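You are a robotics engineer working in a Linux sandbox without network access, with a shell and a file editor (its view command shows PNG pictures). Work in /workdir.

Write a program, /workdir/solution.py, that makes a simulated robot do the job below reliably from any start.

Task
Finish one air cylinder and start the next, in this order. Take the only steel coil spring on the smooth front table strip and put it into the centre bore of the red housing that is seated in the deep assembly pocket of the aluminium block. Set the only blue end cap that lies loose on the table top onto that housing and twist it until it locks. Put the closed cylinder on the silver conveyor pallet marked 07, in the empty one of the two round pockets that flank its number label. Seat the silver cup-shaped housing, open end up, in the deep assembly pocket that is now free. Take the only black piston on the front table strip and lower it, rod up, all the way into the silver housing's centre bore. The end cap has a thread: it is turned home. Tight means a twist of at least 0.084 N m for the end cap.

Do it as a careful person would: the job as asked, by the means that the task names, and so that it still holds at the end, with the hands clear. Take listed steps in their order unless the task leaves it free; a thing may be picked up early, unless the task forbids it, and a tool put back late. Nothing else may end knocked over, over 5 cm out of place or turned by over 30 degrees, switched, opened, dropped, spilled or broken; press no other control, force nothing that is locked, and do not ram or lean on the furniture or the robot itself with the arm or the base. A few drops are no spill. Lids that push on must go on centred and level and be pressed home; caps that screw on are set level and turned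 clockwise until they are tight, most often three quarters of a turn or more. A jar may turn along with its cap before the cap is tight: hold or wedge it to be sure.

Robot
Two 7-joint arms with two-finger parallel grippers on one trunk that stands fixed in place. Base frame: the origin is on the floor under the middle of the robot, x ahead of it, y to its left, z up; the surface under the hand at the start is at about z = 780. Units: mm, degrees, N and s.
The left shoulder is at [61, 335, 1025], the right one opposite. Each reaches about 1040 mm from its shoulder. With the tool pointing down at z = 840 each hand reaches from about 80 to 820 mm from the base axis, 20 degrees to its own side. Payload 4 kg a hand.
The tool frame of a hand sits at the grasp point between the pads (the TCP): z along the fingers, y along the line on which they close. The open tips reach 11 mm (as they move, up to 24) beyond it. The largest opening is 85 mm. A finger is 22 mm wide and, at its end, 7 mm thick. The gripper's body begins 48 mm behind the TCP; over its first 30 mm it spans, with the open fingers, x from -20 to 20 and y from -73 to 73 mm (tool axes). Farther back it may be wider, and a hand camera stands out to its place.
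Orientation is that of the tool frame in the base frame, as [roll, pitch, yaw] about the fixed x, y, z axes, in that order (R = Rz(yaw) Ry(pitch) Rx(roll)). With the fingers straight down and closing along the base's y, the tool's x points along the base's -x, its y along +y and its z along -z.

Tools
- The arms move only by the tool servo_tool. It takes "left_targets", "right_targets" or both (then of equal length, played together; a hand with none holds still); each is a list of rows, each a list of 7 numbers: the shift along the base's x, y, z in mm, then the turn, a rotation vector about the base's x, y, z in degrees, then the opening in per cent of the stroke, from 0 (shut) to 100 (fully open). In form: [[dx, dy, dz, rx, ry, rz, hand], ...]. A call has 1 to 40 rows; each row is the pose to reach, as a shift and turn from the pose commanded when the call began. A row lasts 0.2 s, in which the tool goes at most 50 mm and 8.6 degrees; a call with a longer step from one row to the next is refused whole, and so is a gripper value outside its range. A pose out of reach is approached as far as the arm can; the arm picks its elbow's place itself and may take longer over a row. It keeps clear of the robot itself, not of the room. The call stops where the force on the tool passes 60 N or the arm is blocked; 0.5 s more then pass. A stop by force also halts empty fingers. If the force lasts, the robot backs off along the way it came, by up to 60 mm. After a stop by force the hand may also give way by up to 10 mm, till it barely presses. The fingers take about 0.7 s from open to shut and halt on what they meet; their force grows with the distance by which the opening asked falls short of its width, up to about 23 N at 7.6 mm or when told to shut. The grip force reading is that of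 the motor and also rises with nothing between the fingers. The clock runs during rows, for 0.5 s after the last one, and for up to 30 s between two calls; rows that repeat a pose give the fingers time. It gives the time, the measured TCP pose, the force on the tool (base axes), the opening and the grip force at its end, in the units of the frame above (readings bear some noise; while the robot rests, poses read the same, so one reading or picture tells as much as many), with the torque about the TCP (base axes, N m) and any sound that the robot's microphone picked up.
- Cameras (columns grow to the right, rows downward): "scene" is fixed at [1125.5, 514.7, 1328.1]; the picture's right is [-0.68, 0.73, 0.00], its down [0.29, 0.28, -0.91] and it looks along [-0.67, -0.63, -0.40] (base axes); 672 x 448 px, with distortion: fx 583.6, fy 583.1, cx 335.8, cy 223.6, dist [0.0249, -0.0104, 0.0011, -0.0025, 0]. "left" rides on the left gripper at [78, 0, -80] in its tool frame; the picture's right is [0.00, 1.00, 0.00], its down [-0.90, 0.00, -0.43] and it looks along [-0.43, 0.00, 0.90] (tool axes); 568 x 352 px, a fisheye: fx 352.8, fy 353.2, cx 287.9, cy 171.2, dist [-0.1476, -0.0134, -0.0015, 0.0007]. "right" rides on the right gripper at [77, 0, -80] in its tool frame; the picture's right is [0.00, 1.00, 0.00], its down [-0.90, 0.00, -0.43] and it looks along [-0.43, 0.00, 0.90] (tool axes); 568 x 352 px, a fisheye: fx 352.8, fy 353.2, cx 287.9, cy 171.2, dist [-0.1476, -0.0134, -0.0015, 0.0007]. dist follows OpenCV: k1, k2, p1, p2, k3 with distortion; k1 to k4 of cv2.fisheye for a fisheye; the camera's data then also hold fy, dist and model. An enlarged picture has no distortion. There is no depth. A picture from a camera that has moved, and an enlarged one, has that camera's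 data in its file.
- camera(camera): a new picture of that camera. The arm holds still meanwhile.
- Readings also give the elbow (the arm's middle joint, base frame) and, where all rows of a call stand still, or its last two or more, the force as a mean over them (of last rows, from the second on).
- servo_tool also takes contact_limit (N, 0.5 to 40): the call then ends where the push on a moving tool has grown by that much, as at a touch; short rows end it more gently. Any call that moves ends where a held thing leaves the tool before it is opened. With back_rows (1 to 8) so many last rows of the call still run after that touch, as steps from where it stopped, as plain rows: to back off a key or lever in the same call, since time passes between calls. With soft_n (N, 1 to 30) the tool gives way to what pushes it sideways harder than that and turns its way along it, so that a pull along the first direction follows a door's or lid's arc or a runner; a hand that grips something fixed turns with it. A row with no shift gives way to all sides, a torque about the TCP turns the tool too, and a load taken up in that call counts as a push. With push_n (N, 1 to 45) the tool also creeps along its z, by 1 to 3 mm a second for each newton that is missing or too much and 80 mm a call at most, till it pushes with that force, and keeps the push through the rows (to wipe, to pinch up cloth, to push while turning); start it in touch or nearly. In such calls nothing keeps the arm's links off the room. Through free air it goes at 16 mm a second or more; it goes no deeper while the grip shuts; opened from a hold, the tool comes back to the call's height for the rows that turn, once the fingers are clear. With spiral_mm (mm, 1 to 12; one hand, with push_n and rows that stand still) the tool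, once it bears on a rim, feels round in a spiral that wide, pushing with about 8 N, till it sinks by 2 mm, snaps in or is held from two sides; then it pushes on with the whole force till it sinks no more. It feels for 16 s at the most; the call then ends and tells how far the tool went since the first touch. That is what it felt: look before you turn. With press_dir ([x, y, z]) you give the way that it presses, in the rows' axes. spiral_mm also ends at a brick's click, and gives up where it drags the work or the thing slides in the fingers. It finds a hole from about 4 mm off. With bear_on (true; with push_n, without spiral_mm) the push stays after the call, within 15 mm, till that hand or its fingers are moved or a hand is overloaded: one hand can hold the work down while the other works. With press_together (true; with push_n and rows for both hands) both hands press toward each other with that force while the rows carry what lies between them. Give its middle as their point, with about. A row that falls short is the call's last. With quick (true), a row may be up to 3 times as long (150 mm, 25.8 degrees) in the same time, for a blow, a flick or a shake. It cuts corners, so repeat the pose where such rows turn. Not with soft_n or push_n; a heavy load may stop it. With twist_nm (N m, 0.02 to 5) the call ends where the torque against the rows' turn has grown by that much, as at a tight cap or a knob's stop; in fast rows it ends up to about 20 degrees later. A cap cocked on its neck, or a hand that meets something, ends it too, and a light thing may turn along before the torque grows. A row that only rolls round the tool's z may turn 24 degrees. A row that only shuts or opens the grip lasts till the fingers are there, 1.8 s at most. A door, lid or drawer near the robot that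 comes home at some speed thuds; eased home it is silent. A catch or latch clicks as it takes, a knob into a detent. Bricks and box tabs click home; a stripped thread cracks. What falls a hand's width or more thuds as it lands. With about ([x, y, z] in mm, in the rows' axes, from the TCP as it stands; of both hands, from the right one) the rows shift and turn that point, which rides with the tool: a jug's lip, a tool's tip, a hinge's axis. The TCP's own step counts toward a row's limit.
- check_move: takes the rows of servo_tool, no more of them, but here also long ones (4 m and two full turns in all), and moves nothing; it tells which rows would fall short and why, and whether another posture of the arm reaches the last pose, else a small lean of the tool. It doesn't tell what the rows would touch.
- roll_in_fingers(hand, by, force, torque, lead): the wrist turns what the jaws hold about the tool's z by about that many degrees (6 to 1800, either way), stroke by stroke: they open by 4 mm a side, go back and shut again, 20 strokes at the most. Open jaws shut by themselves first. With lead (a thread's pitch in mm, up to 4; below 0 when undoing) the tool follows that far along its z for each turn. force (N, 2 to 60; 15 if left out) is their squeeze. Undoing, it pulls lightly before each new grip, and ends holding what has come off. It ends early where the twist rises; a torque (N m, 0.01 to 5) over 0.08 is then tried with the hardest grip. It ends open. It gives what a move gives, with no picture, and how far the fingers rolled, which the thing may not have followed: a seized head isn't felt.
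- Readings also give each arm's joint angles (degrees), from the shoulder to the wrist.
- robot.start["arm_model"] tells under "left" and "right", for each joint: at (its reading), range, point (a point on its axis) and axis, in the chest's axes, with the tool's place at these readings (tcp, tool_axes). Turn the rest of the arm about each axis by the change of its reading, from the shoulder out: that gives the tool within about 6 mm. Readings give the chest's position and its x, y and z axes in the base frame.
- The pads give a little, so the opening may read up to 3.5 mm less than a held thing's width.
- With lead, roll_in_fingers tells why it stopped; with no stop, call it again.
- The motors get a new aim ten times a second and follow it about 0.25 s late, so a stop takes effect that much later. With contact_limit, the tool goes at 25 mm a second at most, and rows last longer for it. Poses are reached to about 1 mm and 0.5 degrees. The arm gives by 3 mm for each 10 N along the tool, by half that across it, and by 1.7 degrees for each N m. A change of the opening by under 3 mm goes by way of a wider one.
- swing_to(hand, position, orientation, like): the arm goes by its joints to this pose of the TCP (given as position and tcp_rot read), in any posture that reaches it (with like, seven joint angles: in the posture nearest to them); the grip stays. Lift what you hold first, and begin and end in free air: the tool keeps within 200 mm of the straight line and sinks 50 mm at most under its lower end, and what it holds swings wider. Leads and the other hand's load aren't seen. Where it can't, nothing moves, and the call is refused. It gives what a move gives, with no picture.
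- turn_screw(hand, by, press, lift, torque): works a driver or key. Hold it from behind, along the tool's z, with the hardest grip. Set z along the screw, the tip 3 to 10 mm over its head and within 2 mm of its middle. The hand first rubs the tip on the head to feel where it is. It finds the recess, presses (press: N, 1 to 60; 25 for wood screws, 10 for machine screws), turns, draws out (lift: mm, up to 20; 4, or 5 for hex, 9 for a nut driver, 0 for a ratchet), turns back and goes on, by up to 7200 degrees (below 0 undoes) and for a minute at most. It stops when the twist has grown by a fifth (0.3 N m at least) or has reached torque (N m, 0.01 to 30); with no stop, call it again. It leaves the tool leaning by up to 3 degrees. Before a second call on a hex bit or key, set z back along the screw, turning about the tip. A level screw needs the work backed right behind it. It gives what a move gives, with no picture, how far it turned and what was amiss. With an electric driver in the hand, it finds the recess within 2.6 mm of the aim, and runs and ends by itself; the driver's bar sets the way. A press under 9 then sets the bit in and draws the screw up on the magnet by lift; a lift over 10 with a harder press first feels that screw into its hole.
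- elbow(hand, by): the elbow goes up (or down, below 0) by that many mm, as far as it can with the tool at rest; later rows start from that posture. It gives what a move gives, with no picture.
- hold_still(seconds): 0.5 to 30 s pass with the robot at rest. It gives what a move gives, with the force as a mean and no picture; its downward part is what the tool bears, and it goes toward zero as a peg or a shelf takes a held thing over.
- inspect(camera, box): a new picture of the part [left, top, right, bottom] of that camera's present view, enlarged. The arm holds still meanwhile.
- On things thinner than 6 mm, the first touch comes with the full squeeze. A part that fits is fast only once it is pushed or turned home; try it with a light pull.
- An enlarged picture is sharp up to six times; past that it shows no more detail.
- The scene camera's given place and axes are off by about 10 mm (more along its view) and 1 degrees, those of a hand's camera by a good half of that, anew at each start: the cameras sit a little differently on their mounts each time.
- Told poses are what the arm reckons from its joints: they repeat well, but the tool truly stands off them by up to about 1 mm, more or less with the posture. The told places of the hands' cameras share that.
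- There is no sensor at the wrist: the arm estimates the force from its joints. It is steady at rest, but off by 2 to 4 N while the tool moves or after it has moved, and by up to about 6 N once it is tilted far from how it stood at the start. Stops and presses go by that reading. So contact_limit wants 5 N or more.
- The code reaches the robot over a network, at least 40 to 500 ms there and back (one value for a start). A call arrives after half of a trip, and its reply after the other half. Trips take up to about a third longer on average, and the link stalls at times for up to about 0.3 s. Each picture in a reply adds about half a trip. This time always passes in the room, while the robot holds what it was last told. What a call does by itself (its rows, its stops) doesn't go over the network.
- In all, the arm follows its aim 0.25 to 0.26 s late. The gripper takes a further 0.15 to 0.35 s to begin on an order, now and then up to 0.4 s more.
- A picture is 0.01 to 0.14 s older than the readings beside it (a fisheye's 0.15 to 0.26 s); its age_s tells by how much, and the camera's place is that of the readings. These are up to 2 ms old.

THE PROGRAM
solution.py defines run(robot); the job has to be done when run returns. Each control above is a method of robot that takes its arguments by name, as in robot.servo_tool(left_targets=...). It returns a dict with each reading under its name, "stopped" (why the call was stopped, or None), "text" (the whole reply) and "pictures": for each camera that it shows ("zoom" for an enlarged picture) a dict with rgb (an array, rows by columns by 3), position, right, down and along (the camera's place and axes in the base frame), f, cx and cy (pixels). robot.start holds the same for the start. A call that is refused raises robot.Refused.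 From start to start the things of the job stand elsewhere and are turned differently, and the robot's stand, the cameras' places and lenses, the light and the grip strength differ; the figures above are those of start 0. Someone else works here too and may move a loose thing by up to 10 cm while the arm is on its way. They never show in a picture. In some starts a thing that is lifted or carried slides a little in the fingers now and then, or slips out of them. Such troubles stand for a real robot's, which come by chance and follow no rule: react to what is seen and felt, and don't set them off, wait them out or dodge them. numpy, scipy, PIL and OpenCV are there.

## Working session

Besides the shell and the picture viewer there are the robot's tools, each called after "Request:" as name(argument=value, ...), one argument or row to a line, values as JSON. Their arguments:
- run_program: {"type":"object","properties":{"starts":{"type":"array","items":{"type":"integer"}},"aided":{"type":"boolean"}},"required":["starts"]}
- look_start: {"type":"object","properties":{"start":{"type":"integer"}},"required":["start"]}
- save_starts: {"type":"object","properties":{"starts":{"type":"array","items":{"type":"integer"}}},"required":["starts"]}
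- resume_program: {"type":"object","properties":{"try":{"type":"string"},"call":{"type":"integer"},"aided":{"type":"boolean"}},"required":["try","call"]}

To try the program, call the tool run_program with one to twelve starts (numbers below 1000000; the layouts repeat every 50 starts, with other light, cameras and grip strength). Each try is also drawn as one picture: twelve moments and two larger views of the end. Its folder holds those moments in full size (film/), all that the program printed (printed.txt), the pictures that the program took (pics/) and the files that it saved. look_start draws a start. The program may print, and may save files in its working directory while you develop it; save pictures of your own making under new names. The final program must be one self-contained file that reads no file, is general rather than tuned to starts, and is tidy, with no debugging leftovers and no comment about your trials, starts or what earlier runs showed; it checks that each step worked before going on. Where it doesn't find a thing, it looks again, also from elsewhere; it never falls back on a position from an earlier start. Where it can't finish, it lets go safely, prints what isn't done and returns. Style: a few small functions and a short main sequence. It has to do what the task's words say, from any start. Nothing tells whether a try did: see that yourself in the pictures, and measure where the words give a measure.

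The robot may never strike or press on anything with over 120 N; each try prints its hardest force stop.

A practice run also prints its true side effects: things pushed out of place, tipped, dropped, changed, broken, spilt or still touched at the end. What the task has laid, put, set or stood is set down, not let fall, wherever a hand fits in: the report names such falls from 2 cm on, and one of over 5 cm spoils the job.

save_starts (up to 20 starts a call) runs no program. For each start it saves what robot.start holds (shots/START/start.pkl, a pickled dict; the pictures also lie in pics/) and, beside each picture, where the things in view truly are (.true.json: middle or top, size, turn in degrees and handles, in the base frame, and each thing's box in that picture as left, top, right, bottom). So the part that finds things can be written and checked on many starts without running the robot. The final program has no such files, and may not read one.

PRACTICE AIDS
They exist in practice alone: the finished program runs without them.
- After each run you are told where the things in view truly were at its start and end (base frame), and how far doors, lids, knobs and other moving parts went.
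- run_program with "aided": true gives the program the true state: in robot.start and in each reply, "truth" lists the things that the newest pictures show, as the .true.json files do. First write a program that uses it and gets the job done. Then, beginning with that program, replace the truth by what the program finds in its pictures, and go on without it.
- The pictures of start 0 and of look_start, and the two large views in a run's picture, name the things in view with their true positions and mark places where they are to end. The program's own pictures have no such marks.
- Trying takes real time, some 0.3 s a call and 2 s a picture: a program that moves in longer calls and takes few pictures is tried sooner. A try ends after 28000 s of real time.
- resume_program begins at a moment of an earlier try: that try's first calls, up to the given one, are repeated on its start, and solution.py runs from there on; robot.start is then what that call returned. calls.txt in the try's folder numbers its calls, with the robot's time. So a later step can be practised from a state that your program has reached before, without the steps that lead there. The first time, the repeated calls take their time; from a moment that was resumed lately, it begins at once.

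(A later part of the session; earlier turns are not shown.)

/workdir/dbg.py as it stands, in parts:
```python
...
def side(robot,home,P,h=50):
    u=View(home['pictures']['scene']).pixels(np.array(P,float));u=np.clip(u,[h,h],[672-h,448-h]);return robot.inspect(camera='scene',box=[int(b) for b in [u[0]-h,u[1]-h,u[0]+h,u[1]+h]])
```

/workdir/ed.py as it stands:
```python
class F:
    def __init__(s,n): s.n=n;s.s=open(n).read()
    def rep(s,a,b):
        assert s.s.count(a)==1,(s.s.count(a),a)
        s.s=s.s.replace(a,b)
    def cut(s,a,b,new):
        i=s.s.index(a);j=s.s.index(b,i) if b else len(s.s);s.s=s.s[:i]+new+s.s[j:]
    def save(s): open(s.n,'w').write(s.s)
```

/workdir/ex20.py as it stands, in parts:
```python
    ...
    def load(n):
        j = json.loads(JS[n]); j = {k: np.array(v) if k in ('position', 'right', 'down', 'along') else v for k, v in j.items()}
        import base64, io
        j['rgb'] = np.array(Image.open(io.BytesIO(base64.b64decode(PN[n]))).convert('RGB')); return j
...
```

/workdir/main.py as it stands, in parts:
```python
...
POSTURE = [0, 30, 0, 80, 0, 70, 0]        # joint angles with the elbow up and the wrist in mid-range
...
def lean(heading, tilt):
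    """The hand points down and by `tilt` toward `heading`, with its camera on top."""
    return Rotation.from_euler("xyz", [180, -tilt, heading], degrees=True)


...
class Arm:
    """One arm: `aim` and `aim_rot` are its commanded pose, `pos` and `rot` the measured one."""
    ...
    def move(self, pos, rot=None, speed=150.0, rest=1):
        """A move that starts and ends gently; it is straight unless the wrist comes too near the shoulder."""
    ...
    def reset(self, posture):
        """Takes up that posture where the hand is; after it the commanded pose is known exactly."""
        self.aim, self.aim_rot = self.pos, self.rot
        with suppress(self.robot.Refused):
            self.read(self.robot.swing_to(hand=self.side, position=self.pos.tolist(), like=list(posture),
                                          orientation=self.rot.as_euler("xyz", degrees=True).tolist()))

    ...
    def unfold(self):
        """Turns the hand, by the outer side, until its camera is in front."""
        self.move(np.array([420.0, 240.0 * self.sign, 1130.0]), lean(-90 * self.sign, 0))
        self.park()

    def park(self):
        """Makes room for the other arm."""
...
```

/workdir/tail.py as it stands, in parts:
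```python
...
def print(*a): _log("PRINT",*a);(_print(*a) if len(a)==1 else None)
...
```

View /workdir/pics/m062b.png

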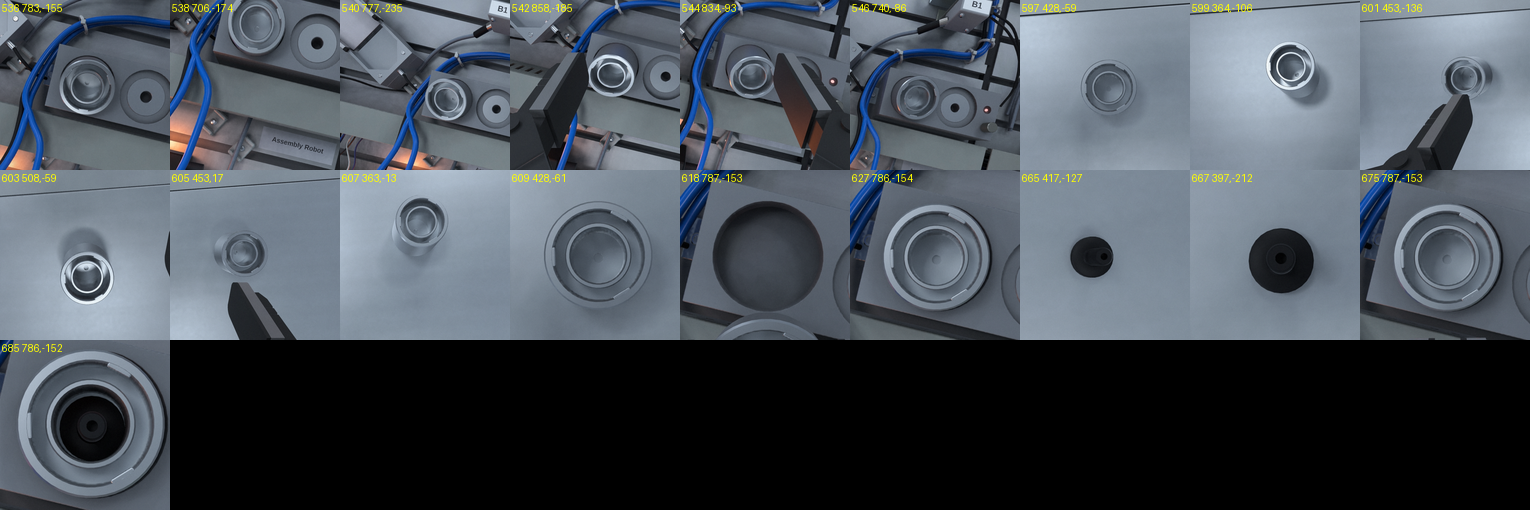

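Request:
run_program(
  starts=[40,41,42,43,44,45,46,47,48,49],
  aided=false,
)

```text
start 40: the program ran to its end; ended at 843 s after 512 calls; force stops 0; side effects: none; picture: runs/063_start40/film.png
truly, at the start (base frame, mm): coil spring middle [422.0, -3.0, 788.0], turned 89.0 degrees; housing in block top [794.0, -102.0, 810.0], turned -90.0 degrees; cylinder housing middle [794.0, -102.0, 819.0], turned -40.0 degrees; rear right pocket of pallet seven top [782.0, 263.0, 936.0], turned -90.0 degrees; cylinder housing middle [439.0, -100.0, 792.0], turned -90.0 degrees; deep assembly pocket top [794.0, -102.0, 807.0], turned -90.0 degrees; piston middle [439.0, -200.0, 790.0], turned -90.0 degrees; housing silver top [439.0, -100.0, 783.0], turned 159.0 degrees; cylinder housing middle [663.0, 263.0, 948.0], turned -35.0 degrees; conveyor pallet middle [715.0, 296.0, 922.0], turned -90.0 degrees; relay middle [542.0, -423.0, 791.0], turned -87.0 degrees; end cap middle [687.0, -170.0, 784.0], turned -90.0 degrees
truly, at the end (base frame, mm): housing in block top [782.0, 262.0, 939.0], turned 62.0 degrees; cylinder housing middle [782.0, 262.0, 948.0], turned 112.0 degrees; rear right pocket of pallet seven top [782.0, 262.0, 936.0], turned -90.0 degrees; cylinder housing middle [795.0, -102.0, 819.0], turned -64.0 degrees; deep assembly pocket top [794.0, -102.0, 807.0], turned -90.0 degrees; piston middle [794.0, -102.0, 820.0], turned -55.0 degrees; housing silver top [795.0, -102.0, 810.0], turned -175.0 degrees; cylinder housing middle [663.0, 263.0, 948.0], turned -35.0 degrees; relay middle [542.0, -423.0, 791.0], turned -87.0 degrees; conveyor pallet middle [715.0, 296.0, 922.0], turned -90.0 degrees; capacitor middle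 [542.0, -498.0, 796.0], turned -87.0 degrees; three-pole terminal block middle [574.0, -462.0, 791.0], turned -87.0 degrees; circuit board middle [555.0, -460.0, 783.0], turned -87.0 degrees; two-pole terminal block middle [580.0, -553.0, 787.0], turned -65.0 degrees; end cap middle [782.0, 262.0, 961.0], turned 15.0 degrees; duct cover middle [747.0, -374.0, 809.0], turned -90.0 degrees
truly, parts that move: conveyor clamp knob turns from 0 (shut) to 360 (open) degrees: 0 at the start, 0 to 0 on the way, 0 at the end; spring slide slides from 0 (shut) to 80 (open) mm: 0 at the start, 0 to 0 on the way, 0 at the end; plate clamp knob turns from 0 (shut) to 360 (open) degrees: 0 at the start, 0 to 0 on the way, 0 at the end; outer left cupboard door turns from 0 (shut) to 100 (open) degrees: 0 at the start, 0 to 0 on the way, 0 at the end

start 41: the program ran to its end; ended at 805 s after 504 calls; force stops 0; side effects: none; picture: runs/063_start41/film.png
truly, at the start (base frame, mm): coil spring middle [430.0, -82.0, 788.0], turned 129.0 degrees; housing in block top [794.0, -202.0, 810.0], turned -90.0 degrees; cylinder housing middle [794.0, -202.0, 819.0], turned -40.0 degrees; rear right pocket of pallet seven top [782.0, 163.0, 936.0], turned -90.0 degrees; cylinder housing middle [422.0, -188.0, 792.0], turned 153.0 degrees; deep assembly pocket top [794.0, -202.0, 807.0], turned -90.0 degrees; piston middle [423.0, -258.0, 790.0], turned 164.0 degrees; housing silver top [422.0, -188.0, 783.0], turned 42.0 degrees; cylinder housing middle [663.0, 163.0, 948.0], turned -35.0 degrees; conveyor pallet middle [715.0, 196.0, 922.0], turned -90.0 degrees
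truly, at the end (base frame, mm): housing in block top [782.0, 163.0, 939.0], turned 55.0 degrees; cylinder housing middle [782.0, 163.0, 948.0], turned 105.0 degrees; rear right pocket of pallet seven top [782.0, 163.0, 936.0], turned -90.0 degrees; cylinder housing middle [795.0, -202.0, 819.0], turned -179.0 degrees; deep assembly pocket top [794.0, -202.0, 807.0], turned -90.0 degrees; piston middle [796.0, -202.0, 820.0], turned -144.0 degrees; housing silver top [795.0, -202.0, 810.0], turned 70.0 degrees; relay middle [542.0, -523.0, 791.0], turned -87.0 degrees; three-pole terminal block middle [574.0, -562.0, 791.0], turned -87.0 degrees; circuit board middle [555.0, -560.0, 783.0], turned -87.0 degrees; cylinder housing middle [663.0, 163.0, 948.0], turned -35.0 degrees; capacitor middle [542.0, -598.0, 796.0], turned -87.0 degrees; conveyor pallet middle [715.0, 196.0, 922.0], turned -90.0 degrees; duct cover middle [747.0, -475.0, 809.0], turned -90.0 degrees; two-pole terminal block middle [580.0, -653.0, 787.0], turned -65.0 degrees; end cap middle [782.0, 163.0, 961.0], turned 18.0 degrees
truly, parts that move: conveyor clamp knob turns from 0 (shut) to 360 (open) degrees: 0 at the start, 0 to 0 on the way, 0 at the end; plate clamp knob turns from 0 (shut) to 360 (open) degrees: 0 at the start, 0 to 0 on the way, 0 at the end; spring slide slides from 0 (shut) to 80 (open) mm: 0 at the start, 0 to 0 on the way, 0 at the end

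start 42: the program ran to its end; ended at 895 s after 512 calls; force stops 0; side effects: none; picture: runs/063_start42/film.png
truly, at the start (base frame, mm): coil spring middle [455.0, -53.0, 788.0], turned -92.0 degrees; housing in block top [844.0, -152.0, 810.0], turned -90.0 degrees; cylinder housing middle [844.0, -152.0, 819.0], turned -40.0 degrees; rear right pocket of pallet seven top [832.0, 213.0, 936.0], turned -90.0 degrees; cylinder housing middle [450.0, -165.0, 792.0], turned -118.0 degrees; deep assembly pocket top [844.0, -152.0, 807.0], turned -90.0 degrees; piston middle [455.0, -236.0, 790.0], turned 105.0 degrees; housing silver top [450.0, -165.0, 783.0], turned 131.0 degrees; cylinder housing middle [713.0, 213.0, 948.0], turned -35.0 degrees; conveyor pallet middle [765.0, 246.0, 922.0], turned -90.0 degrees
truly, at the end (base frame, mm): housing in block top [832.0, 213.0, 939.0], turned 45.0 degrees; cylinder housing middle [832.0, 213.0, 948.0], turned 95.0 degrees; rear right pocket of pallet seven top [831.0, 213.0, 936.0], turned -90.0 degrees; cylinder housing middle [844.0, -153.0, 819.0], turned -89.0 degrees; deep assembly pocket top [844.0, -152.0, 807.0], turned -90.0 degrees; piston middle [844.0, -153.0, 820.0], turned 149.0 degrees; housing silver top [844.0, -153.0, 810.0], turned 160.0 degrees; relay middle [592.0, -473.0, 791.0], turned -87.0 degrees; capacitor middle [592.0, -548.0, 796.0], turned -87.0 degrees; cylinder housing middle [712.0, 213.0, 948.0], turned -35.0 degrees; circuit board middle [605.0, -510.0, 783.0], turned -87.0 degrees; three-pole terminal block middle [624.0, -512.0, 791.0], turned -87.0 degrees; conveyor pallet middle [765.0, 246.0, 922.0], turned -90.0 degrees; two-pole terminal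 block middle [630.0, -603.0, 787.0], turned -65.0 degrees; duct cover middle [797.0, -425.0, 809.0], turned -90.0 degrees; end cap middle [832.0, 213.0, 961.0], turned -12.0 degrees
truly, parts that move: conveyor clamp knob turns from 0 (shut) to 360 (open) degrees: 0 at the start, 0 to 0 on the way, 0 at the end; plate clamp knob turns from 0 (shut) to 360 (open) degrees: 0 at the start, 0 to 0 on the way, 0 at the end; spring slide slides from 0 (shut) to 80 (open) mm: 0 at the start, 0 to 0 on the way, 0 at the end; outer left cupboard door turns from 0 (shut) to 100 (open) degrees: 0 at the start, 0 to 0 on the way, 0 at the end

start 43: the program ran to its end; ended at 878 s after 512 calls; force stops 0; side effects: none; picture: runs/063_start43/film.png
truly, at the start (base frame, mm): coil spring middle [420.0, -35.0, 788.0], turned -90.0 degrees; housing in block top [794.0, -152.0, 810.0], turned -90.0 degrees; cylinder housing middle [794.0, -152.0, 819.0], turned -40.0 degrees; rear right pocket of pallet seven top [782.0, 213.0, 936.0], turned -90.0 degrees; cylinder housing middle [422.0, -163.0, 792.0], turned 157.0 degrees; deep assembly pocket top [794.0, -152.0, 807.0], turned -90.0 degrees; piston middle [435.0, -265.0, 790.0], turned 48.0 degrees; housing silver top [422.0, -163.0, 783.0], turned 46.0 degrees; cylinder housing middle [663.0, 213.0, 948.0], turned -35.0 degrees
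truly, at the end (base frame, mm): housing in block top [782.0, 213.0, 939.0], turned 63.0 degrees; cylinder housing middle [782.0, 213.0, 948.0], turned 113.0 degrees; rear right pocket of pallet seven top [782.0, 213.0, 936.0], turned -90.0 degrees; cylinder housing middle [795.0, -152.0, 819.0], turned -174.0 degrees; deep assembly pocket top [794.0, -152.0, 807.0], turned -90.0 degrees; piston middle [795.0, -152.0, 820.0], turned 95.0 degrees; housing silver top [795.0, -152.0, 810.0], turned 75.0 degrees; relay middle [542.0, -473.0, 791.0], turned -87.0 degrees; cylinder housing middle [663.0, 213.0, 948.0], turned -35.0 degrees; three-pole terminal block middle [574.0, -512.0, 791.0], turned -87.0 degrees; capacitor middle [542.0, -548.0, 796.0], turned -87.0 degrees; circuit board middle [555.0, -510.0, 783.0], turned -87.0 degrees; conveyor pallet middle [715.0, 246.0, 922.0], turned -90.0 degrees; two-pole terminal block middle [580.0, -603.0, 787.0], turned -65.0 degrees; duct cover middle [747.0, -424.0, 809.0], turned -90.0 degrees; end cap middle [782.0, 213.0, 961.0], turned 27.0 degrees
truly, parts that move: conveyor clamp knob turns from 0 (shut) to 360 (open) degrees: 0 at the start, 0 to 0 on the way, 0 at the end; spring slide slides from 0 (shut) to 80 (open) mm: 0 at the start, 0 to 0 on the way, 0 at the end; plate clamp knob turns from 0 (shut) to 360 (open) degrees: 0 at the start, 0 to 0 on the way, 0 at the end; outer left cupboard door turns from 0 (shut) to 100 (open) degrees: 0 at the start, 0 to 0 on the way, 0 at the end

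start 44: the program ran to its end; ended at 813 s after 507 calls; force stops 0; side effects: none; picture: runs/063_start44/film.png
truly, at the start (base frame, mm): coil spring middle [470.0, -36.0, 788.0], turned -90.0 degrees; housing in block top [844.0, -152.0, 810.0], turned -90.0 degrees; cylinder housing middle [844.0, -152.0, 819.0], turned -40.0 degrees; rear right pocket of pallet seven top [832.0, 213.0, 936.0], turned -90.0 degrees; cylinder housing middle [470.0, -136.0, 792.0], turned -90.0 degrees; deep assembly pocket top [844.0, -152.0, 807.0], turned -90.0 degrees; piston middle [470.0, -206.0, 790.0], turned 177.0 degrees; housing silver top [470.0, -136.0, 783.0], turned 159.0 degrees; cylinder housing middle [713.0, 213.0, 948.0], turned -35.0 degrees
truly, at the end (base frame, mm): housing in block top [831.0, 212.0, 939.0], turned 49.0 degrees; cylinder housing middle [831.0, 212.0, 948.0], turned 99.0 degrees; rear right pocket of pallet seven top [831.0, 213.0, 936.0], turned -90.0 degrees; cylinder housing middle [845.0, -152.0, 819.0], turned -63.0 degrees; deep assembly pocket top [844.0, -152.0, 807.0], turned -90.0 degrees; piston middle [845.0, -152.0, 820.0], turned -145.0 degrees; housing silver top [845.0, -152.0, 810.0], turned -174.0 degrees; relay middle [592.0, -473.0, 791.0], turned -87.0 degrees; capacitor middle [592.0, -548.0, 796.0], turned -87.0 degrees; cylinder housing middle [712.0, 214.0, 948.0], turned -35.0 degrees; circuit board middle [605.0, -510.0, 783.0], turned -87.0 degrees; three-pole terminal block middle [624.0, -512.0, 791.0], turned -87.0 degrees; conveyor pallet middle [764.0, 246.0, 922.0], turned -90.0 degrees; two-pole terminal block middle [630.0, -603.0, 787.0], turned -65.0 degrees; duct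 cover middle [797.0, -425.0, 809.0], turned -90.0 degrees; end cap middle [831.0, 212.0, 961.0], turned -8.0 degrees
truly, parts that move: conveyor clamp knob turns from 0 (shut) to 360 (open) degrees: 0 at the start, 0 to 0 on the way, 0 at the end; plate clamp knob turns from 0 (shut) to 360 (open) degrees: 0 at the start, 0 to 0 on the way, 0 at the end; spring slide slides from 0 (shut) to 80 (open) mm: 0 at the start, 0 to 0 on the way, 0 at the end; outer left cupboard door turns from 0 (shut) to 100 (open) degrees: 0 at the start, 0 to 0 on the way, 0 at the end

start 45: the program ran to its end; ended at 735 s after 507 calls; force stops 0; side effects: none; picture: runs/063_start45/film.png
truly, at the start (base frame, mm): coil spring middle [484.0, -20.0, 788.0], turned 122.0 degrees; housing in block top [844.0, -102.0, 810.0], turned -90.0 degrees; cylinder housing middle [844.0, -102.0, 819.0], turned -40.0 degrees; rear right pocket of pallet seven top [832.0, 263.0, 936.0], turned -90.0 degrees; cylinder housing middle [487.0, -100.0, 792.0], turned -90.0 degrees; deep assembly pocket top [844.0, -102.0, 807.0], turned -90.0 degrees; piston middle [472.0, -186.0, 790.0], turned -11.0 degrees; housing silver top [487.0, -100.0, 783.0], turned 159.0 degrees; cylinder housing middle [713.0, 263.0, 948.0], turned -35.0 degrees; conveyor pallet middle [765.0, 296.0, 922.0], turned -90.0 degrees
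truly, at the end (base frame, mm): cylinder housing middle [831.0, 263.0, 948.0], turned 112.0 degrees; cylinder housing middle [844.0, -102.0, 819.0], turned -63.0 degrees; deep assembly pocket top [844.0, -102.0, 807.0], turned -90.0 degrees; piston middle [845.0, -102.0, 820.0], turned 15.0 degrees; housing silver top [844.0, -102.0, 810.0], turned -174.0 degrees; cylinder housing middle [713.0, 263.0, 948.0], turned -35.0 degrees; relay middle [592.0, -423.0, 791.0], turned -87.0 degrees; capacitor middle [592.0, -498.0, 796.0], turned -87.0 degrees; three-pole terminal block middle [624.0, -462.0, 791.0], turned -87.0 degrees; circuit board middle [605.0, -460.0, 783.0], turned -87.0 degrees; conveyor pallet middle [765.0, 296.0, 922.0], turned -90.0 degrees; two-pole terminal block middle [630.0, -553.0, 787.0], turned -65.0 degrees; end cap middle [831.0, 263.0, 961.0], turned 3.0 degrees; duct cover middle [797.0, -374.0, 809.0], turned -90.0 degrees; plug-in relay middle [652.0, -655.0, 789.0], turned -70.0 degrees; plug-in relay middle [750.0, -594.0, 803.0], turned -90.0 degrees
truly, parts that move: conveyor clamp knob turns from 0 (shut) to 360 (open) degrees: 0 at the start, 0 to 0 on the way, 0 at the end; plate clamp knob turns from 0 (shut) to 360 (open) degrees: 0 at the start, 0 to 0 on the way, 0 at the end; spring slide slides from 0 (shut) to 80 (open) mm: 0 at the start, 0 to 0 on the way, 0 at the end; outer left cupboard door turns from 0 (shut) to 100 (open) degrees: 0 at the start, 0 to 0 on the way, 0 at the end

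start 46: the program ran to its end; ended at 950 s after 513 calls; force stops 0; side effects: none; picture: runs/063_start46/film.png
truly, at the start (base frame, mm): coil spring middle [433.0, -50.0, 788.0], turned -90.0 degrees; housing in block top [794.0, -152.0, 810.0], turned -90.0 degrees; cylinder housing middle [794.0, -152.0, 819.0], turned -40.0 degrees; rear right pocket of pallet seven top [782.0, 213.0, 936.0], turned -90.0 degrees; cylinder housing middle [414.0, -163.0, 792.0], turned 25.0 degrees; deep assembly pocket top [794.0, -152.0, 807.0], turned -90.0 degrees; piston middle [415.0, -217.0, 790.0], turned -113.0 degrees; housing silver top [414.0, -163.0, 783.0], turned -86.0 degrees; cylinder housing middle [663.0, 213.0, 948.0], turned -35.0 degrees; relay middle [542.0, -473.0, 791.0], turned -87.0 degrees
truly, at the end (base frame, mm): housing in block top [782.0, 214.0, 939.0], turned 72.0 degrees; cylinder housing middle [782.0, 214.0, 948.0], turned 122.0 degrees; rear right pocket of pallet seven top [782.0, 213.0, 936.0], turned -90.0 degrees; cylinder housing middle [795.0, -153.0, 819.0], turned 53.0 degrees; deep assembly pocket top [794.0, -152.0, 807.0], turned -90.0 degrees; piston middle [796.0, -153.0, 820.0], turned -56.0 degrees; housing silver top [795.0, -153.0, 810.0], turned -58.0 degrees; relay middle [542.0, -473.0, 791.0], turned -87.0 degrees; cylinder housing middle [663.0, 213.0, 948.0], turned -35.0 degrees; three-pole terminal block middle [574.0, -512.0, 791.0], turned -87.0 degrees; capacitor middle [542.0, -548.0, 796.0], turned -87.0 degrees; circuit board middle [555.0, -510.0, 783.0], turned -87.0 degrees; conveyor pallet middle [715.0, 246.0, 922.0], turned -90.0 degrees; two-pole terminal block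 middle [580.0, -603.0, 787.0], turned -65.0 degrees; duct cover middle [747.0, -425.0, 809.0], turned -90.0 degrees; end cap middle [782.0, 214.0, 961.0], turned 34.0 degrees
truly, parts that move: conveyor clamp knob turns from 0 (shut) to 360 (open) degrees: 0 at the start, 0 to 0 on the way, 0 at the end; spring slide slides from 0 (shut) to 80 (open) mm: 0 at the start, 0 to 0 on the way, 0 at the end; plate clamp knob turns from 0 (shut) to 360 (open) degrees: 0 at the start, 0 to 0 on the way, 0 at the end; outer left cupboard door turns from 0 (shut) to 100 (open) degrees: 0 at the start, 0 to 0 on the way, 0 at the end

start 47: the program ran to its end; ended at 921 s after 513 calls; force stops 0; side effects: none; picture: runs/063_start47/film.png
truly, at the start (base frame, mm): coil spring middle [403.0, -53.0, 788.0], turned 27.0 degrees; housing in block top [794.0, -152.0, 810.0], turned -90.0 degrees; cylinder housing middle [794.0, -152.0, 819.0], turned -40.0 degrees; rear right pocket of pallet seven top [782.0, 213.0, 936.0], turned -90.0 degrees; cylinder housing middle [420.0, -132.0, 792.0], turned -33.0 degrees; deep assembly pocket top [794.0, -152.0, 807.0], turned -90.0 degrees; piston middle [438.0, -222.0, 790.0], turned 177.0 degrees; housing silver top [420.0, -132.0, 783.0], turned -144.0 degrees; cylinder housing middle [663.0, 213.0, 948.0], turned -35.0 degrees
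truly, at the end (base frame, mm): housing in block top [781.0, 214.0, 939.0], turned 78.0 degrees; cylinder housing middle [781.0, 214.0, 948.0], turned 128.0 degrees; rear right pocket of pallet seven top [781.0, 213.0, 936.0], turned -90.0 degrees; cylinder housing middle [794.0, -153.0, 819.0], turned -8.0 degrees; deep assembly pocket top [794.0, -152.0, 807.0], turned -90.0 degrees; piston middle [794.0, -154.0, 820.0], turned -144.0 degrees; housing silver top [794.0, -153.0, 810.0], turned -119.0 degrees; relay middle [542.0, -473.0, 791.0], turned -87.0 degrees; cylinder housing middle [662.0, 213.0, 948.0], turned -35.0 degrees; three-pole terminal block middle [574.0, -512.0, 791.0], turned -87.0 degrees; capacitor middle [542.0, -548.0, 796.0], turned -87.0 degrees; circuit board middle [555.0, -510.0, 783.0], turned -87.0 degrees; conveyor pallet middle [715.0, 246.0, 922.0], turned -90.0 degrees; two-pole terminal block middle [580.0, -603.0, 787.0], turned -65.0 degrees; duct cover middle [747.0, -425.0, 809.0], turned -90.0 degrees; end cap middle [781.0, 214.0, 961.0], turned 39.0 degrees
truly, parts that move: conveyor clamp knob turns from 0 (shut) to 360 (open) degrees: 0 at the start, 0 to 0 on the way, 0 at the end; spring slide slides from 0 (shut) to 80 (open) mm: 0 at the start, 0 to 0 on the way, 0 at the end; plate clamp knob turns from 0 (shut) to 360 (open) degrees: 0 at the start, 0 to 0 on the way, 0 at the end; outer left cupboard door turns from 0 (shut) to 100 (open) degrees: 0 at the start, 0 to 0 on the way, 0 at the end

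start 48: the program ran to its end; ended at 987 s after 569 calls; force stops 0; side effects: none; picture: runs/063_start48/film.png
truly, at the start (base frame, mm): coil spring middle [420.0, -50.0, 788.0], turned -90.0 degrees; housing in block top [794.0, -152.0, 810.0], turned -90.0 degrees; cylinder housing middle [794.0, -152.0, 819.0], turned -40.0 degrees; rear right pocket of pallet seven top [782.0, 213.0, 936.0], turned -90.0 degrees; cylinder housing middle [420.0, -150.0, 792.0], turned -90.0 degrees; deep assembly pocket top [794.0, -152.0, 807.0], turned -90.0 degrees; piston middle [421.0, -196.0, 790.0], turned 21.0 degrees; housing silver top [420.0, -150.0, 783.0], turned 159.0 degrees; cylinder housing middle [663.0, 213.0, 948.0], turned -35.0 degrees; conveyor pallet middle [715.0, 246.0, 922.0], turned -90.0 degrees
truly, at the end (base frame, mm): housing in block top [781.0, 213.0, 939.0], turned 59.0 degrees; cylinder housing middle [781.0, 213.0, 948.0], turned 109.0 degrees; rear right pocket of pallet seven top [782.0, 213.0, 936.0], turned -90.0 degrees; cylinder housing middle [794.0, -152.0, 819.0], turned -64.0 degrees; deep assembly pocket top [794.0, -152.0, 807.0], turned -90.0 degrees; piston middle [793.0, -152.0, 820.0], turned 54.0 degrees; housing silver top [794.0, -152.0, 810.0], turned -175.0 degrees; relay middle [542.0, -473.0, 791.0], turned -87.0 degrees; three-pole terminal block middle [574.0, -512.0, 791.0], turned -87.0 degrees; capacitor middle [542.0, -548.0, 796.0], turned -87.0 degrees; circuit board middle [555.0, -510.0, 783.0], turned -87.0 degrees; conveyor pallet middle [715.0, 246.0, 922.0], turned -90.0 degrees; two-pole terminal block middle [580.0, -603.0, 787.0], turned -65.0 degrees; duct cover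 middle [747.0, -425.0, 809.0], turned -90.0 degrees; end cap middle [781.0, 213.0, 961.0], turned 22.0 degrees; plug-in relay middle [700.0, -644.0, 803.0], turned -90.0 degrees
truly, parts that move: conveyor clamp knob turns from 0 (shut) to 360 (open) degrees: 0 at the start, 0 to 0 on the way, 0 at the end; spring slide slides from 0 (shut) to 80 (open) mm: 0 at the start, 0 to 0 on the way, 0 at the end; plate clamp knob turns from 0 (shut) to 360 (open) degrees: 0 at the start, 0 to 0 on the way, 0 at the end; outer left cupboard door turns from 0 (shut) to 100 (open) degrees: 0 at the start, 0 to 0 on the way, 0 at the end
Trying again: the fingers missed the piston.

start 49: the program ran to its end; ended at 38 s after 11 calls; force stops 0; side effects: none; picture: runs/063_start49/film.png
truly, at the start (base frame, mm): coil spring middle [403.0, -100.0, 788.0], turned -90.0 degrees; housing in block top [794.0, -202.0, 810.0], turned -90.0 degrees; cylinder housing middle [794.0, -202.0, 819.0], turned -40.0 degrees; rear right pocket of pallet seven top [782.0, 163.0, 936.0], turned -90.0 degrees; cylinder housing middle [401.0, -211.0, 792.0], turned 153.0 degrees; deep assembly pocket top [794.0, -202.0, 807.0], turned -90.0 degrees; piston middle [401.0, -288.0, 790.0], turned -136.0 degrees; housing silver top [401.0, -211.0, 783.0], turned 42.0 degrees; cylinder housing middle [663.0, 163.0, 948.0], turned -35.0 degrees; relay middle [542.0, -523.0, 791.0], turned -87.0 degrees; conveyor pallet middle [715.0, 196.0, 922.0], turned -90.0 degrees
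truly, at the end (base frame, mm): coil spring middle [403.0, -100.0, 788.0], turned -90.0 degrees; housing in block top [794.0, -202.0, 810.0], turned -90.0 degrees; cylinder housing middle [794.0, -202.0, 819.0], turned -40.0 degrees; rear right pocket of pallet seven top [782.0, 163.0, 936.0], turned -90.0 degrees; cylinder housing middle [401.0, -211.0, 792.0], turned 153.0 degrees; deep assembly pocket top [794.0, -202.0, 807.0], turned -90.0 degrees; piston middle [401.0, -288.0, 790.0], turned -136.0 degrees; housing silver top [401.0, -211.0, 783.0], turned 42.0 degrees; cylinder housing middle [663.0, 163.0, 948.0], turned -35.0 degrees; conveyor pallet middle [715.0, 196.0, 922.0], turned -90.0 degrees; relay middle [542.0, -523.0, 791.0], turned -87.0 degrees; three-pole terminal block middle [574.0, -562.0, 791.0], turned -87.0 degrees; circuit board middle [555.0, -560.0, 783.0], turned -87.0 degrees; capacitor middle [542.0, -598.0, 796.0], turned -87.0 degrees; end cap middle [687.0, -270.0, 784.0], turned -90.0 degrees; duct cover middle [747.0, -475.0, 809.0], turned -90.0 degrees
Stopped: out of reach. Not done: spring into the red housing; end cap on and tight; cylinder onto pallet 07; silver housing into the block; piston into the silver housing.
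```

```bash
cd /workdir && cat runs/063_start49/calls.txt | tr '\n' ';'; cat > ex21.py <<'E'


def assemble(left, right):
    left.unfold()
    right.unfold()
    yield

_read = Arm.read
def _r(self, reply):
    _read(self, reply)
    x = [l for l in reply['text'].split('\n') if not l.startswith(('left_', 'right_', 'chest', 'time'))]
    print(self.side[0], self.pos.round().tolist(), np.round(reply[self.side + '_tcp_rot']).tolist(), np.round(self.joints).astype(int).tolist(), ' '.join(x)[:300] if 'reach' in reply['text'] or reply.get('stopped') else '')
Arm.read = _r
withdraw = lambda arm: None
E
cat main.py ex21.py > solution.py; python - <<'E'
import pickle,glob,numpy as np
for f in sorted(glob.glob('/workdir/shots/*/start.pkl'),key=lambda f:int(f.split('/')[-2])):
    s=pickle.load(open(f,'rb'))
    print(f.split('/')[-2],*[(np.round(s[k+'_position']).astype(int).tolist(),np.round(s[k+'_joint angles']).astype(int).tolist()) for k in('left','right')])
E
```

```text
1 5.4 s servo_tool;2 6.8 s servo_tool;3 11.6 s servo_tool;4 12.7 s servo_tool;5 15.1 s swing_to;6 18.1 s servo_tool;7 19.4 s servo_tool;8 20.2 s servo_tool;9 21.4 s servo_tool;10 23.2 s servo_tool;11 38.0 s swing_to;0 ([448, 105, 1130], [15, 20, -24, 68, 8, 93, 143]) ([387, -248, 1196], [-42, 12, -72, 74, 12, 102, 153])
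1 ([369, 73, 1186], [36, 13, -5, 66, 1, 101, 139]) ([309, -214, 1234], [86, -8, 51, 76, 6, 108, 147])
2 ([376, 22, 1228], [44, 21, 0, 47, 0, 112, 136]) ([346, -304, 1180], [-73, 20, -108, 84, 20, 102, 149])
3 ([363, 99, 1183], [27, 10, -13, 70, 2, 100, 141]) ([383, -255, 1184], [117, -12, 89, 80, 12, 100, 154])
4 ([368, 74, 1210], [38, 14, -3, 61, 1, 106, 140]) ([324, -191, 1197], [26, -1, -1, 80, 0, 101, 152])
5 ([370, 70, 1130], [36, 12, -5, 77, 1, 91, 139]) ([419, -189, 1156], [-7, 13, -38, 74, 8, 95, 151])
6 ([360, 110, 1161], [34, 8, -2, 76, 0, 95, 144]) ([314, -206, 1221], [86, -7, 52, 78, 6, 106, 147])
7 ([368, 73, 1161], [38, 12, -2, 72, 0, 96, 140]) ([294, -235, 1246], [77, -10, 42, 76, 7, 111, 147])
8 ([437, 143, 1130], [2, 18, -36, 73, 10, 92, 144]) ([340, -160, 1183], [29, 2, -2, 79, 0, 99, 149])
9 ([365, 90, 1186], [37, 11, -1, 69, 0, 100, 142]) ([406, -215, 1130], [-30, 15, -64, 82, 13, 91, 148])
10 ([363, 102, 1171], [33, 9, -5, 73, 1, 97, 142]) ([391, -243, 1190], [-42, 15, -76, 74, 15, 102, 149])
11 ([371, 58, 1151], [40, 14, -1, 71, 0, 95, 139]) ([389, -246, 1152], [-43, 11, -70, 82, 10, 94, 154])
12 ([364, 95, 1182], [33, 10, -6, 70, 1, 100, 142]) ([302, -225, 1245], [84, -9, 48, 75, 7, 111, 146])
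13 ([372, 61, 1130], [41, 13, 0, 76, 0, 91, 139]) ([335, -171, 1220], [29, 2, 0, 73, 0, 105, 150])
14 ([449, 100, 1130], [18, 20, -20, 67, 7, 94, 144]) ([368, -276, 1179], [102, -12, 76, 84, 12, 99, 156])
15 ([351, 135, 1198], [33, 6, 0, 72, 0, 102, 146]) ([402, -223, 1153], [-34, 15, -68, 79, 14, 95, 148])
16 ([372, 56, 1182], [36, 15, -7, 64, 2, 101, 137]) ([316, -204, 1231], [90, -6, 56, 76, 5, 108, 147])
17 ([450, 97, 1131], [19, 21, -19, 67, 6, 94, 144]) ([378, -260, 1175], [-53, 20, -93, 79, 20, 101, 144])
18 ([448, 105, 1130], [15, 20, -24, 68, 8, 93, 143]) ([396, -234, 1183], [-33, 12, -63, 74, 11, 100, 153])
19 ([362, 102, 1207], [34, 10, -4, 66, 1, 104, 142]) ([366, -278, 1192], [95, -8, 76, 81, 8, 100, 162])
```

Request:
run_program(
  starts=[49],
  aided=true,
)

```text
start 49: the program ran to its end; ended at 18 s after 6 calls; force stops 0; side effects: none; picture: runs/064_start49/film.png
truly, at the start (base frame, mm): coil spring middle [403.0, -100.0, 788.0], turned -90.0 degrees; housing in block top [794.0, -202.0, 810.0], turned -90.0 degrees; cylinder housing middle [794.0, -202.0, 819.0], turned -40.0 degrees; rear right pocket of pallet seven top [782.0, 163.0, 936.0], turned -90.0 degrees; cylinder housing middle [401.0, -211.0, 792.0], turned 153.0 degrees; deep assembly pocket top [794.0, -202.0, 807.0], turned -90.0 degrees; piston middle [401.0, -288.0, 790.0], turned -136.0 degrees; housing silver top [401.0, -211.0, 783.0], turned 42.0 degrees; cylinder housing middle [663.0, 163.0, 948.0], turned -35.0 degrees; relay middle [542.0, -523.0, 791.0], turned -87.0 degrees; conveyor pallet middle [715.0, 196.0, 922.0], turned -90.0 degrees
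truly, at the end (base frame, mm): coil spring middle [403.0, -100.0, 788.0], turned -90.0 degrees; housing in block top [794.0, -202.0, 810.0], turned -90.0 degrees; cylinder housing middle [794.0, -202.0, 819.0], turned -40.0 degrees; rear right pocket of pallet seven top [782.0, 163.0, 936.0], turned -90.0 degrees; cylinder housing middle [401.0, -211.0, 792.0], turned 153.0 degrees; deep assembly pocket top [794.0, -202.0, 807.0], turned -90.0 degrees; piston middle [401.0, -288.0, 790.0], turned -136.0 degrees; housing silver top [401.0, -211.0, 783.0], turned 42.0 degrees; cylinder housing middle [663.0, 163.0, 948.0], turned -35.0 degrees; conveyor pallet middle [715.0, 196.0, 922.0], turned -90.0 degrees; relay middle [542.0, -523.0, 791.0], turned -87.0 degrees
l [367.0, 82.0, 1166.0] [-180.0, 0.0, 180.0] [35, 12, -5, 72, 1, 97, 140] 
r [403.0, -365.0, 1169.0] [180.0, 0.0, 180.0] [63, 20, 99, 81, -20, 101, -148] 
l [420.0, 240.0, 1130.0] [-180.0, -0.0, -90.0] [23, 8, 11, 83, -2, 90, 78] 
l [460.0, 331.0, 1104.0] [180.0, -0.0, -90.0] [12, 12, 16, 83, -4, 86, 94] 
l [500.0, 420.0, 1079.0] [180.0, 0.0, 0.0] [12, 20, 35, 78, -12, 85, 22] 
l [500.0, 420.0, 1080.0] [180.0, 0.0, 0.0] [12, 20, 35, 78, -12, 85, 23] 
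l [500.0, 420.0, 1079.0] [180.0, 0.0, 0.0] [-10, 19, 3, 77, -1, 84, 12] 
r [411.0, -299.0, 1146.0] [-180.0, 0.0, 132.0] [58, 46, 123, 84, -43, 117, -175] right hand out of reach, approached as far as the arm can: row 12 (row 12: joint 6, 7 at its end (1 is at the shoulder); short by 6.0 mm and 4.0 degrees) right joints allow a turn about the tool's z of: [0.0, -360.0]
Stopped: out of reach. Not done: spring into the red housing; end cap on and tight; cylinder onto pallet 07; silver housing into the block; piston into the silver housing.
```

```bash
cd /workdir && python - <<'E'
from ed import F
f=F('main.py')
f.rep('''        """Turns the hand, by the outer side, until its camera is in front."""
        self.move(np.array([420.0, 240.0 * self.sign, 1130.0]), lean(-90 * self.sign, 0))
        self.park()
''','''        """Turns the hand, by the outer side, until its camera is in front; at a joint's end it changes posture."""
        for _ in range(3):
            with suppress(Mishap):
                self.move(np.array([420.0, 240.0 * self.sign, 1130.0]), lean(-90 * self.sign, 0))
                break
            self.reset(POSTURE)
        self.park()
''')
f.save()
E
cat main.py ex21.py > solution.py
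```

```text
(no output)
```

Request:
run_program(
  starts=[49],
  aided=true,
)

```text
start 49: the program ran to its end; ended at 46 s after 12 calls; force stops 0; side effects: none; picture: runs/065_start49/film.png
truly, at the start (base frame, mm): coil spring middle [403.0, -100.0, 788.0], turned -90.0 degrees; housing in block top [794.0, -202.0, 810.0], turned -90.0 degrees; cylinder housing middle [794.0, -202.0, 819.0], turned -40.0 degrees; rear right pocket of pallet seven top [782.0, 163.0, 936.0], turned -90.0 degrees; cylinder housing middle [401.0, -211.0, 792.0], turned 153.0 degrees; deep assembly pocket top [794.0, -202.0, 807.0], turned -90.0 degrees; piston middle [401.0, -288.0, 790.0], turned -136.0 degrees; housing silver top [401.0, -211.0, 783.0], turned 42.0 degrees; cylinder housing middle [663.0, 163.0, 948.0], turned -35.0 degrees; relay middle [542.0, -523.0, 791.0], turned -87.0 degrees; conveyor pallet middle [715.0, 196.0, 922.0], turned -90.0 degrees
truly, at the end (base frame, mm): coil spring middle [403.0, -100.0, 788.0], turned -90.0 degrees; housing in block top [794.0, -202.0, 810.0], turned -90.0 degrees; cylinder housing middle [794.0, -202.0, 819.0], turned -40.0 degrees; rear right pocket of pallet seven top [782.0, 163.0, 936.0], turned -90.0 degrees; cylinder housing middle [401.0, -211.0, 792.0], turned 153.0 degrees; deep assembly pocket top [794.0, -202.0, 807.0], turned -90.0 degrees; piston middle [401.0, -288.0, 790.0], turned -136.0 degrees; housing silver top [401.0, -211.0, 783.0], turned 42.0 degrees; relay middle [542.0, -523.0, 791.0], turned -87.0 degrees; three-pole terminal block middle [574.0, -562.0, 791.0], turned -87.0 degrees; circuit board middle [555.0, -560.0, 783.0], turned -87.0 degrees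; cylinder housing middle [663.0, 163.0, 948.0], turned -35.0 degrees; capacitor middle [542.0, -598.0, 796.0], turned -87.0 degrees; conveyor pallet middle [715.0, 196.0, 922.0], turned -90.0 degrees; duct cover middle [747.0, -475.0, 809.0], turned -90.0 degrees; end cap middle [687.0, -270.0, 784.0], turned -90.0 degrees
l [367.0, 82.0, 1166.0] [-180.0, 0.0, 180.0] [35, 12, -5, 72, 1, 97, 140] 
r [403.0, -365.0, 1169.0] [180.0, 0.0, 180.0] [63, 20, 99, 81, -20, 101, -148] 
l [420.0, 240.0, 1130.0] [-180.0, -0.0, -90.0] [23, 8, 11, 83, -2, 90, 78] 
l [460.0, 331.0, 1104.0] [180.0, -0.0, -90.0] [12, 12, 16, 83, -4, 86, 94] 
l [500.0, 420.0, 1079.0] [180.0, 0.0, 0.0] [12, 20, 35, 78, -12, 85, 22] 
l [500.0, 420.0, 1080.0] [180.0, 0.0, 0.0] [12, 20, 35, 78, -12, 85, 23] 
l [500.0, 420.0, 1079.0] [180.0, 0.0, 0.0] [-10, 19, 3, 77, -1, 84, 12] 
r [411.0, -299.0, 1146.0] [-180.0, 0.0, 132.0] [58, 46, 123, 84, -43, 117, -175] right hand out of reach, approached as far as the arm can: row 12 (row 12: joint 6, 7 at its end (1 is at the shoulder); short by 6.0 mm and 4.0 degrees) right joints allow a turn about the tool's z of: [0.0, -360.0]
r [411.0, -298.0, 1146.0] [-180.0, 0.0, 132.0] [-52, 26, -92, 81, 27, 99, 96] 
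r [420.0, -240.0, 1130.0] [-180.0, 0.0, 90.0] [-37, 20, -73, 81, 19, 93, 56] 
r [460.0, -330.0, 1105.0] [-180.0, -0.0, 90.0] [-46, 26, -72, 80, 24, 91, 66] 
r [500.0, -420.0, 1080.0] [-180.0, 0.0, -0.0] [-41, 25, -46, 76, 18, 86, -4] 
r [500.0, -420.0, 1080.0] [-180.0, 0.0, -0.0] [-41, 25, -46, 76, 18, 86, -4] 
r [500.0, -420.0, 1080.0] [-180.0, 0.0, 0.0] [-11, 19, 2, 77, -1, 84, 12]
```

Request:
save_starts(
  starts=[50,51,52,53,100,101,102,103,249,299,349],
)

```text
shots/50: start.pkl, pics/000_scene.true.json, pics/000_right.true.json, pics/000_left.true.json
shots/51: start.pkl, pics/000_scene.true.json, pics/000_right.true.json, pics/000_left.true.json
shots/52: start.pkl, pics/000_scene.true.json, pics/000_right.true.json, pics/000_left.true.json
shots/53: start.pkl, pics/000_scene.true.json, pics/000_right.true.json, pics/000_left.true.json
shots/100: start.pkl, pics/000_scene.true.json, pics/000_right.true.json, pics/000_left.true.json
shots/101: start.pkl, pics/000_scene.true.json, pics/000_right.true.json, pics/000_left.true.json
shots/102: start.pkl, pics/000_scene.true.json, pics/000_right.true.json, pics/000_left.true.json
shots/103: start.pkl, pics/000_scene.true.json, pics/000_right.true.json, pics/000_left.true.json
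shots/249: start.pkl, pics/000_scene.true.json, pics/000_right.true.json, pics/000_left.true.json
shots/299: start.pkl, pics/000_scene.true.json, pics/000_right.true.json, pics/000_left.true.json
shots/349: start.pkl, pics/000_scene.true.json, pics/000_right.true.json, pics/000_left.true.json
```

```bash
cd /workdir && python - <<'E'
import pickle,numpy as np
for n in (50,100,51,101,52,102,53,103,249,299,349):
    s=pickle.load(open(f'shots/{n}/start.pkl','rb'))
    print(n,*[(np.round(s[k+'_position']).astype(int).tolist(),np.round(s[k+'_joint angles']).astype(int).tolist()) for k in('right',)])
E
cp main.py main_v9.py; cp main.py solution.py
```

```text
50 ([360, -286, 1201], [101, -14, 73, 80, 14, 104, 155])
100 ([297, -232, 1243], [86, -11, 48, 76, 9, 111, 144])
51 ([320, -197, 1227], [48, -2, 21, 75, 1, 107, 152])
101 ([364, -281, 1164], [109, -22, 70, 87, 21, 100, 143])
52 ([301, -225, 1222], [85, -11, 47, 80, 8, 107, 144])
102 ([350, -298, 1172], [87, -13, 64, 88, 12, 98, 158])
53 ([376, -264, 1130], [-54, 27, -100, 88, 26, 96, 136])
103 ([378, -262, 1130], [123, -31, 71, 91, 30, 99, 130])
249 ([362, -284, 1210], [90, -7, 73, 78, 6, 104, 164])
299 ([364, -281, 1188], [98, -11, 74, 82, 11, 100, 158])
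349 ([369, -274, 1188], [101, -10, 78, 82, 10, 100, 158])
```

Request:
save_starts(
  starts=[5000,5001,5002,5003,5004,5005,5006,5007,5008,5009,5010,5011,5012,5013,5014,5015,5016,5017,5018,5019],
)

```text
shots/5000: start.pkl, pics/000_scene.true.json, pics/000_right.true.json, pics/000_left.true.json
shots/5001: start.pkl, pics/000_scene.true.json, pics/000_right.true.json, pics/000_left.true.json
shots/5002: start.pkl, pics/000_scene.true.json, pics/000_right.true.json, pics/000_left.true.json
shots/5003: start.pkl, pics/000_scene.true.json, pics/000_right.true.json, pics/000_left.true.json
shots/5004: start.pkl, pics/000_scene.true.json, pics/000_right.true.json, pics/000_left.true.json
shots/5005: start.pkl, pics/000_scene.true.json, pics/000_right.true.json, pics/000_left.true.json
shots/5006: start.pkl, pics/000_scene.true.json, pics/000_right.true.json, pics/000_left.true.json
shots/5007: start.pkl, pics/000_scene.true.json, pics/000_right.true.json, pics/000_left.true.json
shots/5008: start.pkl, pics/000_scene.true.json, pics/000_right.true.json, pics/000_left.true.json
shots/5009: start.pkl, pics/000_scene.true.json, pics/000_right.true.json, pics/000_left.true.json
shots/5010: start.pkl, pics/000_scene.true.json, pics/000_right.true.json, pics/000_left.true.json
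shots/5011: start.pkl, pics/000_scene.true.json, pics/000_right.true.json, pics/000_left.true.json
shots/5012: start.pkl, pics/000_scene.true.json, pics/000_right.true.json, pics/000_left.true.json
shots/5013: start.pkl, pics/000_scene.true.json, pics/000_right.true.json, pics/000_left.true.json
shots/5014: start.pkl, pics/000_scene.true.json, pics/000_right.true.json, pics/000_left.true.json
shots/5015: start.pkl, pics/000_scene.true.json, pics/000_right.true.json, pics/000_left.true.json
shots/5016: start.pkl, pics/000_scene.true.json, pics/000_right.true.json, pics/000_left.true.json
shots/5017: start.pkl, pics/000_scene.true.json, pics/000_right.true.json, pics/000_left.true.json
shots/5018: start.pkl, pics/000_scene.true.json, pics/000_right.true.json, pics/000_left.true.json
shots/5019: start.pkl, pics/000_scene.true.json, pics/000_right.true.json, pics/000_left.true.json
```

Request:
save_starts(
  starts=[5020,5021,5022,5023,5024,5025,5026,5027,5028,5029,5030,5031,5032,5033,5034,5035,5036,5037,5038,5039],
)

```text
shots/5020: start.pkl, pics/000_scene.true.json, pics/000_right.true.json, pics/000_left.true.json
shots/5021: start.pkl, pics/000_scene.true.json, pics/000_right.true.json, pics/000_left.true.json
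shots/5022: start.pkl, pics/000_scene.true.json, pics/000_right.true.json, pics/000_left.true.json
shots/5023: start.pkl, pics/000_scene.true.json, pics/000_right.true.json, pics/000_left.true.json
shots/5024: start.pkl, pics/000_scene.true.json, pics/000_right.true.json, pics/000_left.true.json
shots/5025: start.pkl, pics/000_scene.true.json, pics/000_right.true.json, pics/000_left.true.json
shots/5026: start.pkl, pics/000_scene.true.json, pics/000_right.true.json, pics/000_left.true.json
shots/5027: start.pkl, pics/000_scene.true.json, pics/000_right.true.json, pics/000_left.true.json
shots/5028: start.pkl, pics/000_scene.true.json, pics/000_right.true.json, pics/000_left.true.json
shots/5029: start.pkl, pics/000_scene.true.json, pics/000_right.true.json, pics/000_left.true.json
shots/5030: start.pkl, pics/000_scene.true.json, pics/000_right.true.json, pics/000_left.true.json
shots/5031: start.pkl, pics/000_scene.true.json, pics/000_right.true.json, pics/000_left.true.json
shots/5032: start.pkl, pics/000_scene.true.json, pics/000_right.true.json, pics/000_left.true.json
shots/5033: start.pkl, pics/000_scene.true.json, pics/000_right.true.json, pics/000_left.true.json
shots/5034: start.pkl, pics/000_scene.true.json, pics/000_right.true.json, pics/000_left.true.json
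shots/5035: start.pkl, pics/000_scene.true.json, pics/000_right.true.json, pics/000_left.true.json
shots/5036: start.pkl, pics/000_scene.true.json, pics/000_right.true.json, pics/000_left.true.json
shots/5037: start.pkl, pics/000_scene.true.json, pics/000_right.true.json, pics/000_left.true.json
shots/5038: start.pkl, pics/000_scene.true.json, pics/000_right.true.json, pics/000_left.true.json
shots/5039: start.pkl, pics/000_scene.true.json, pics/000_right.true.json, pics/000_left.true.json
```

Request:
save_starts(
  starts=[5040,5041,5042,5043,5044,5045,5046,5047,5048,5049,5050,5051,5052,5053,5054,5055,5056,5057,5058,5059],
)

```text
shots/5040: start.pkl, pics/000_scene.true.json, pics/000_right.true.json, pics/000_left.true.json
shots/5041: start.pkl, pics/000_scene.true.json, pics/000_right.true.json, pics/000_left.true.json
shots/5042: start.pkl, pics/000_scene.true.json, pics/000_right.true.json, pics/000_left.true.json
shots/5043: start.pkl, pics/000_scene.true.json, pics/000_right.true.json, pics/000_left.true.json
shots/5044: start.pkl, pics/000_scene.true.json, pics/000_right.true.json, pics/000_left.true.json
shots/5045: start.pkl, pics/000_scene.true.json, pics/000_right.true.json, pics/000_left.true.json
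shots/5046: start.pkl, pics/000_scene.true.json, pics/000_right.true.json, pics/000_left.true.json
shots/5047: start.pkl, pics/000_scene.true.json, pics/000_right.true.json, pics/000_left.true.json
shots/5048: start.pkl, pics/000_scene.true.json, pics/000_right.true.json, pics/000_left.true.json
shots/5049: start.pkl, pics/000_scene.true.json, pics/000_right.true.json, pics/000_left.true.json
shots/5050: start.pkl, pics/000_scene.true.json, pics/000_right.true.json, pics/000_left.true.json
shots/5051: start.pkl, pics/000_scene.true.json, pics/000_right.true.json, pics/000_left.true.json
shots/5052: start.pkl, pics/000_scene.true.json, pics/000_right.true.json, pics/000_left.true.json
shots/5053: start.pkl, pics/000_scene.true.json, pics/000_right.true.json, pics/000_left.true.json
shots/5054: start.pkl, pics/000_scene.true.json, pics/000_right.true.json, pics/000_left.true.json
shots/5055: start.pkl, pics/000_scene.true.json, pics/000_right.true.json, pics/000_left.true.json
shots/5056: start.pkl, pics/000_scene.true.json, pics/000_right.true.json, pics/000_left.true.json
shots/5057: start.pkl, pics/000_scene.true.json, pics/000_right.true.json, pics/000_left.true.json
shots/5058: start.pkl, pics/000_scene.true.json, pics/000_right.true.json, pics/000_left.true.json
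shots/5059: start.pkl, pics/000_scene.true.json, pics/000_right.true.json, pics/000_left.true.json
```

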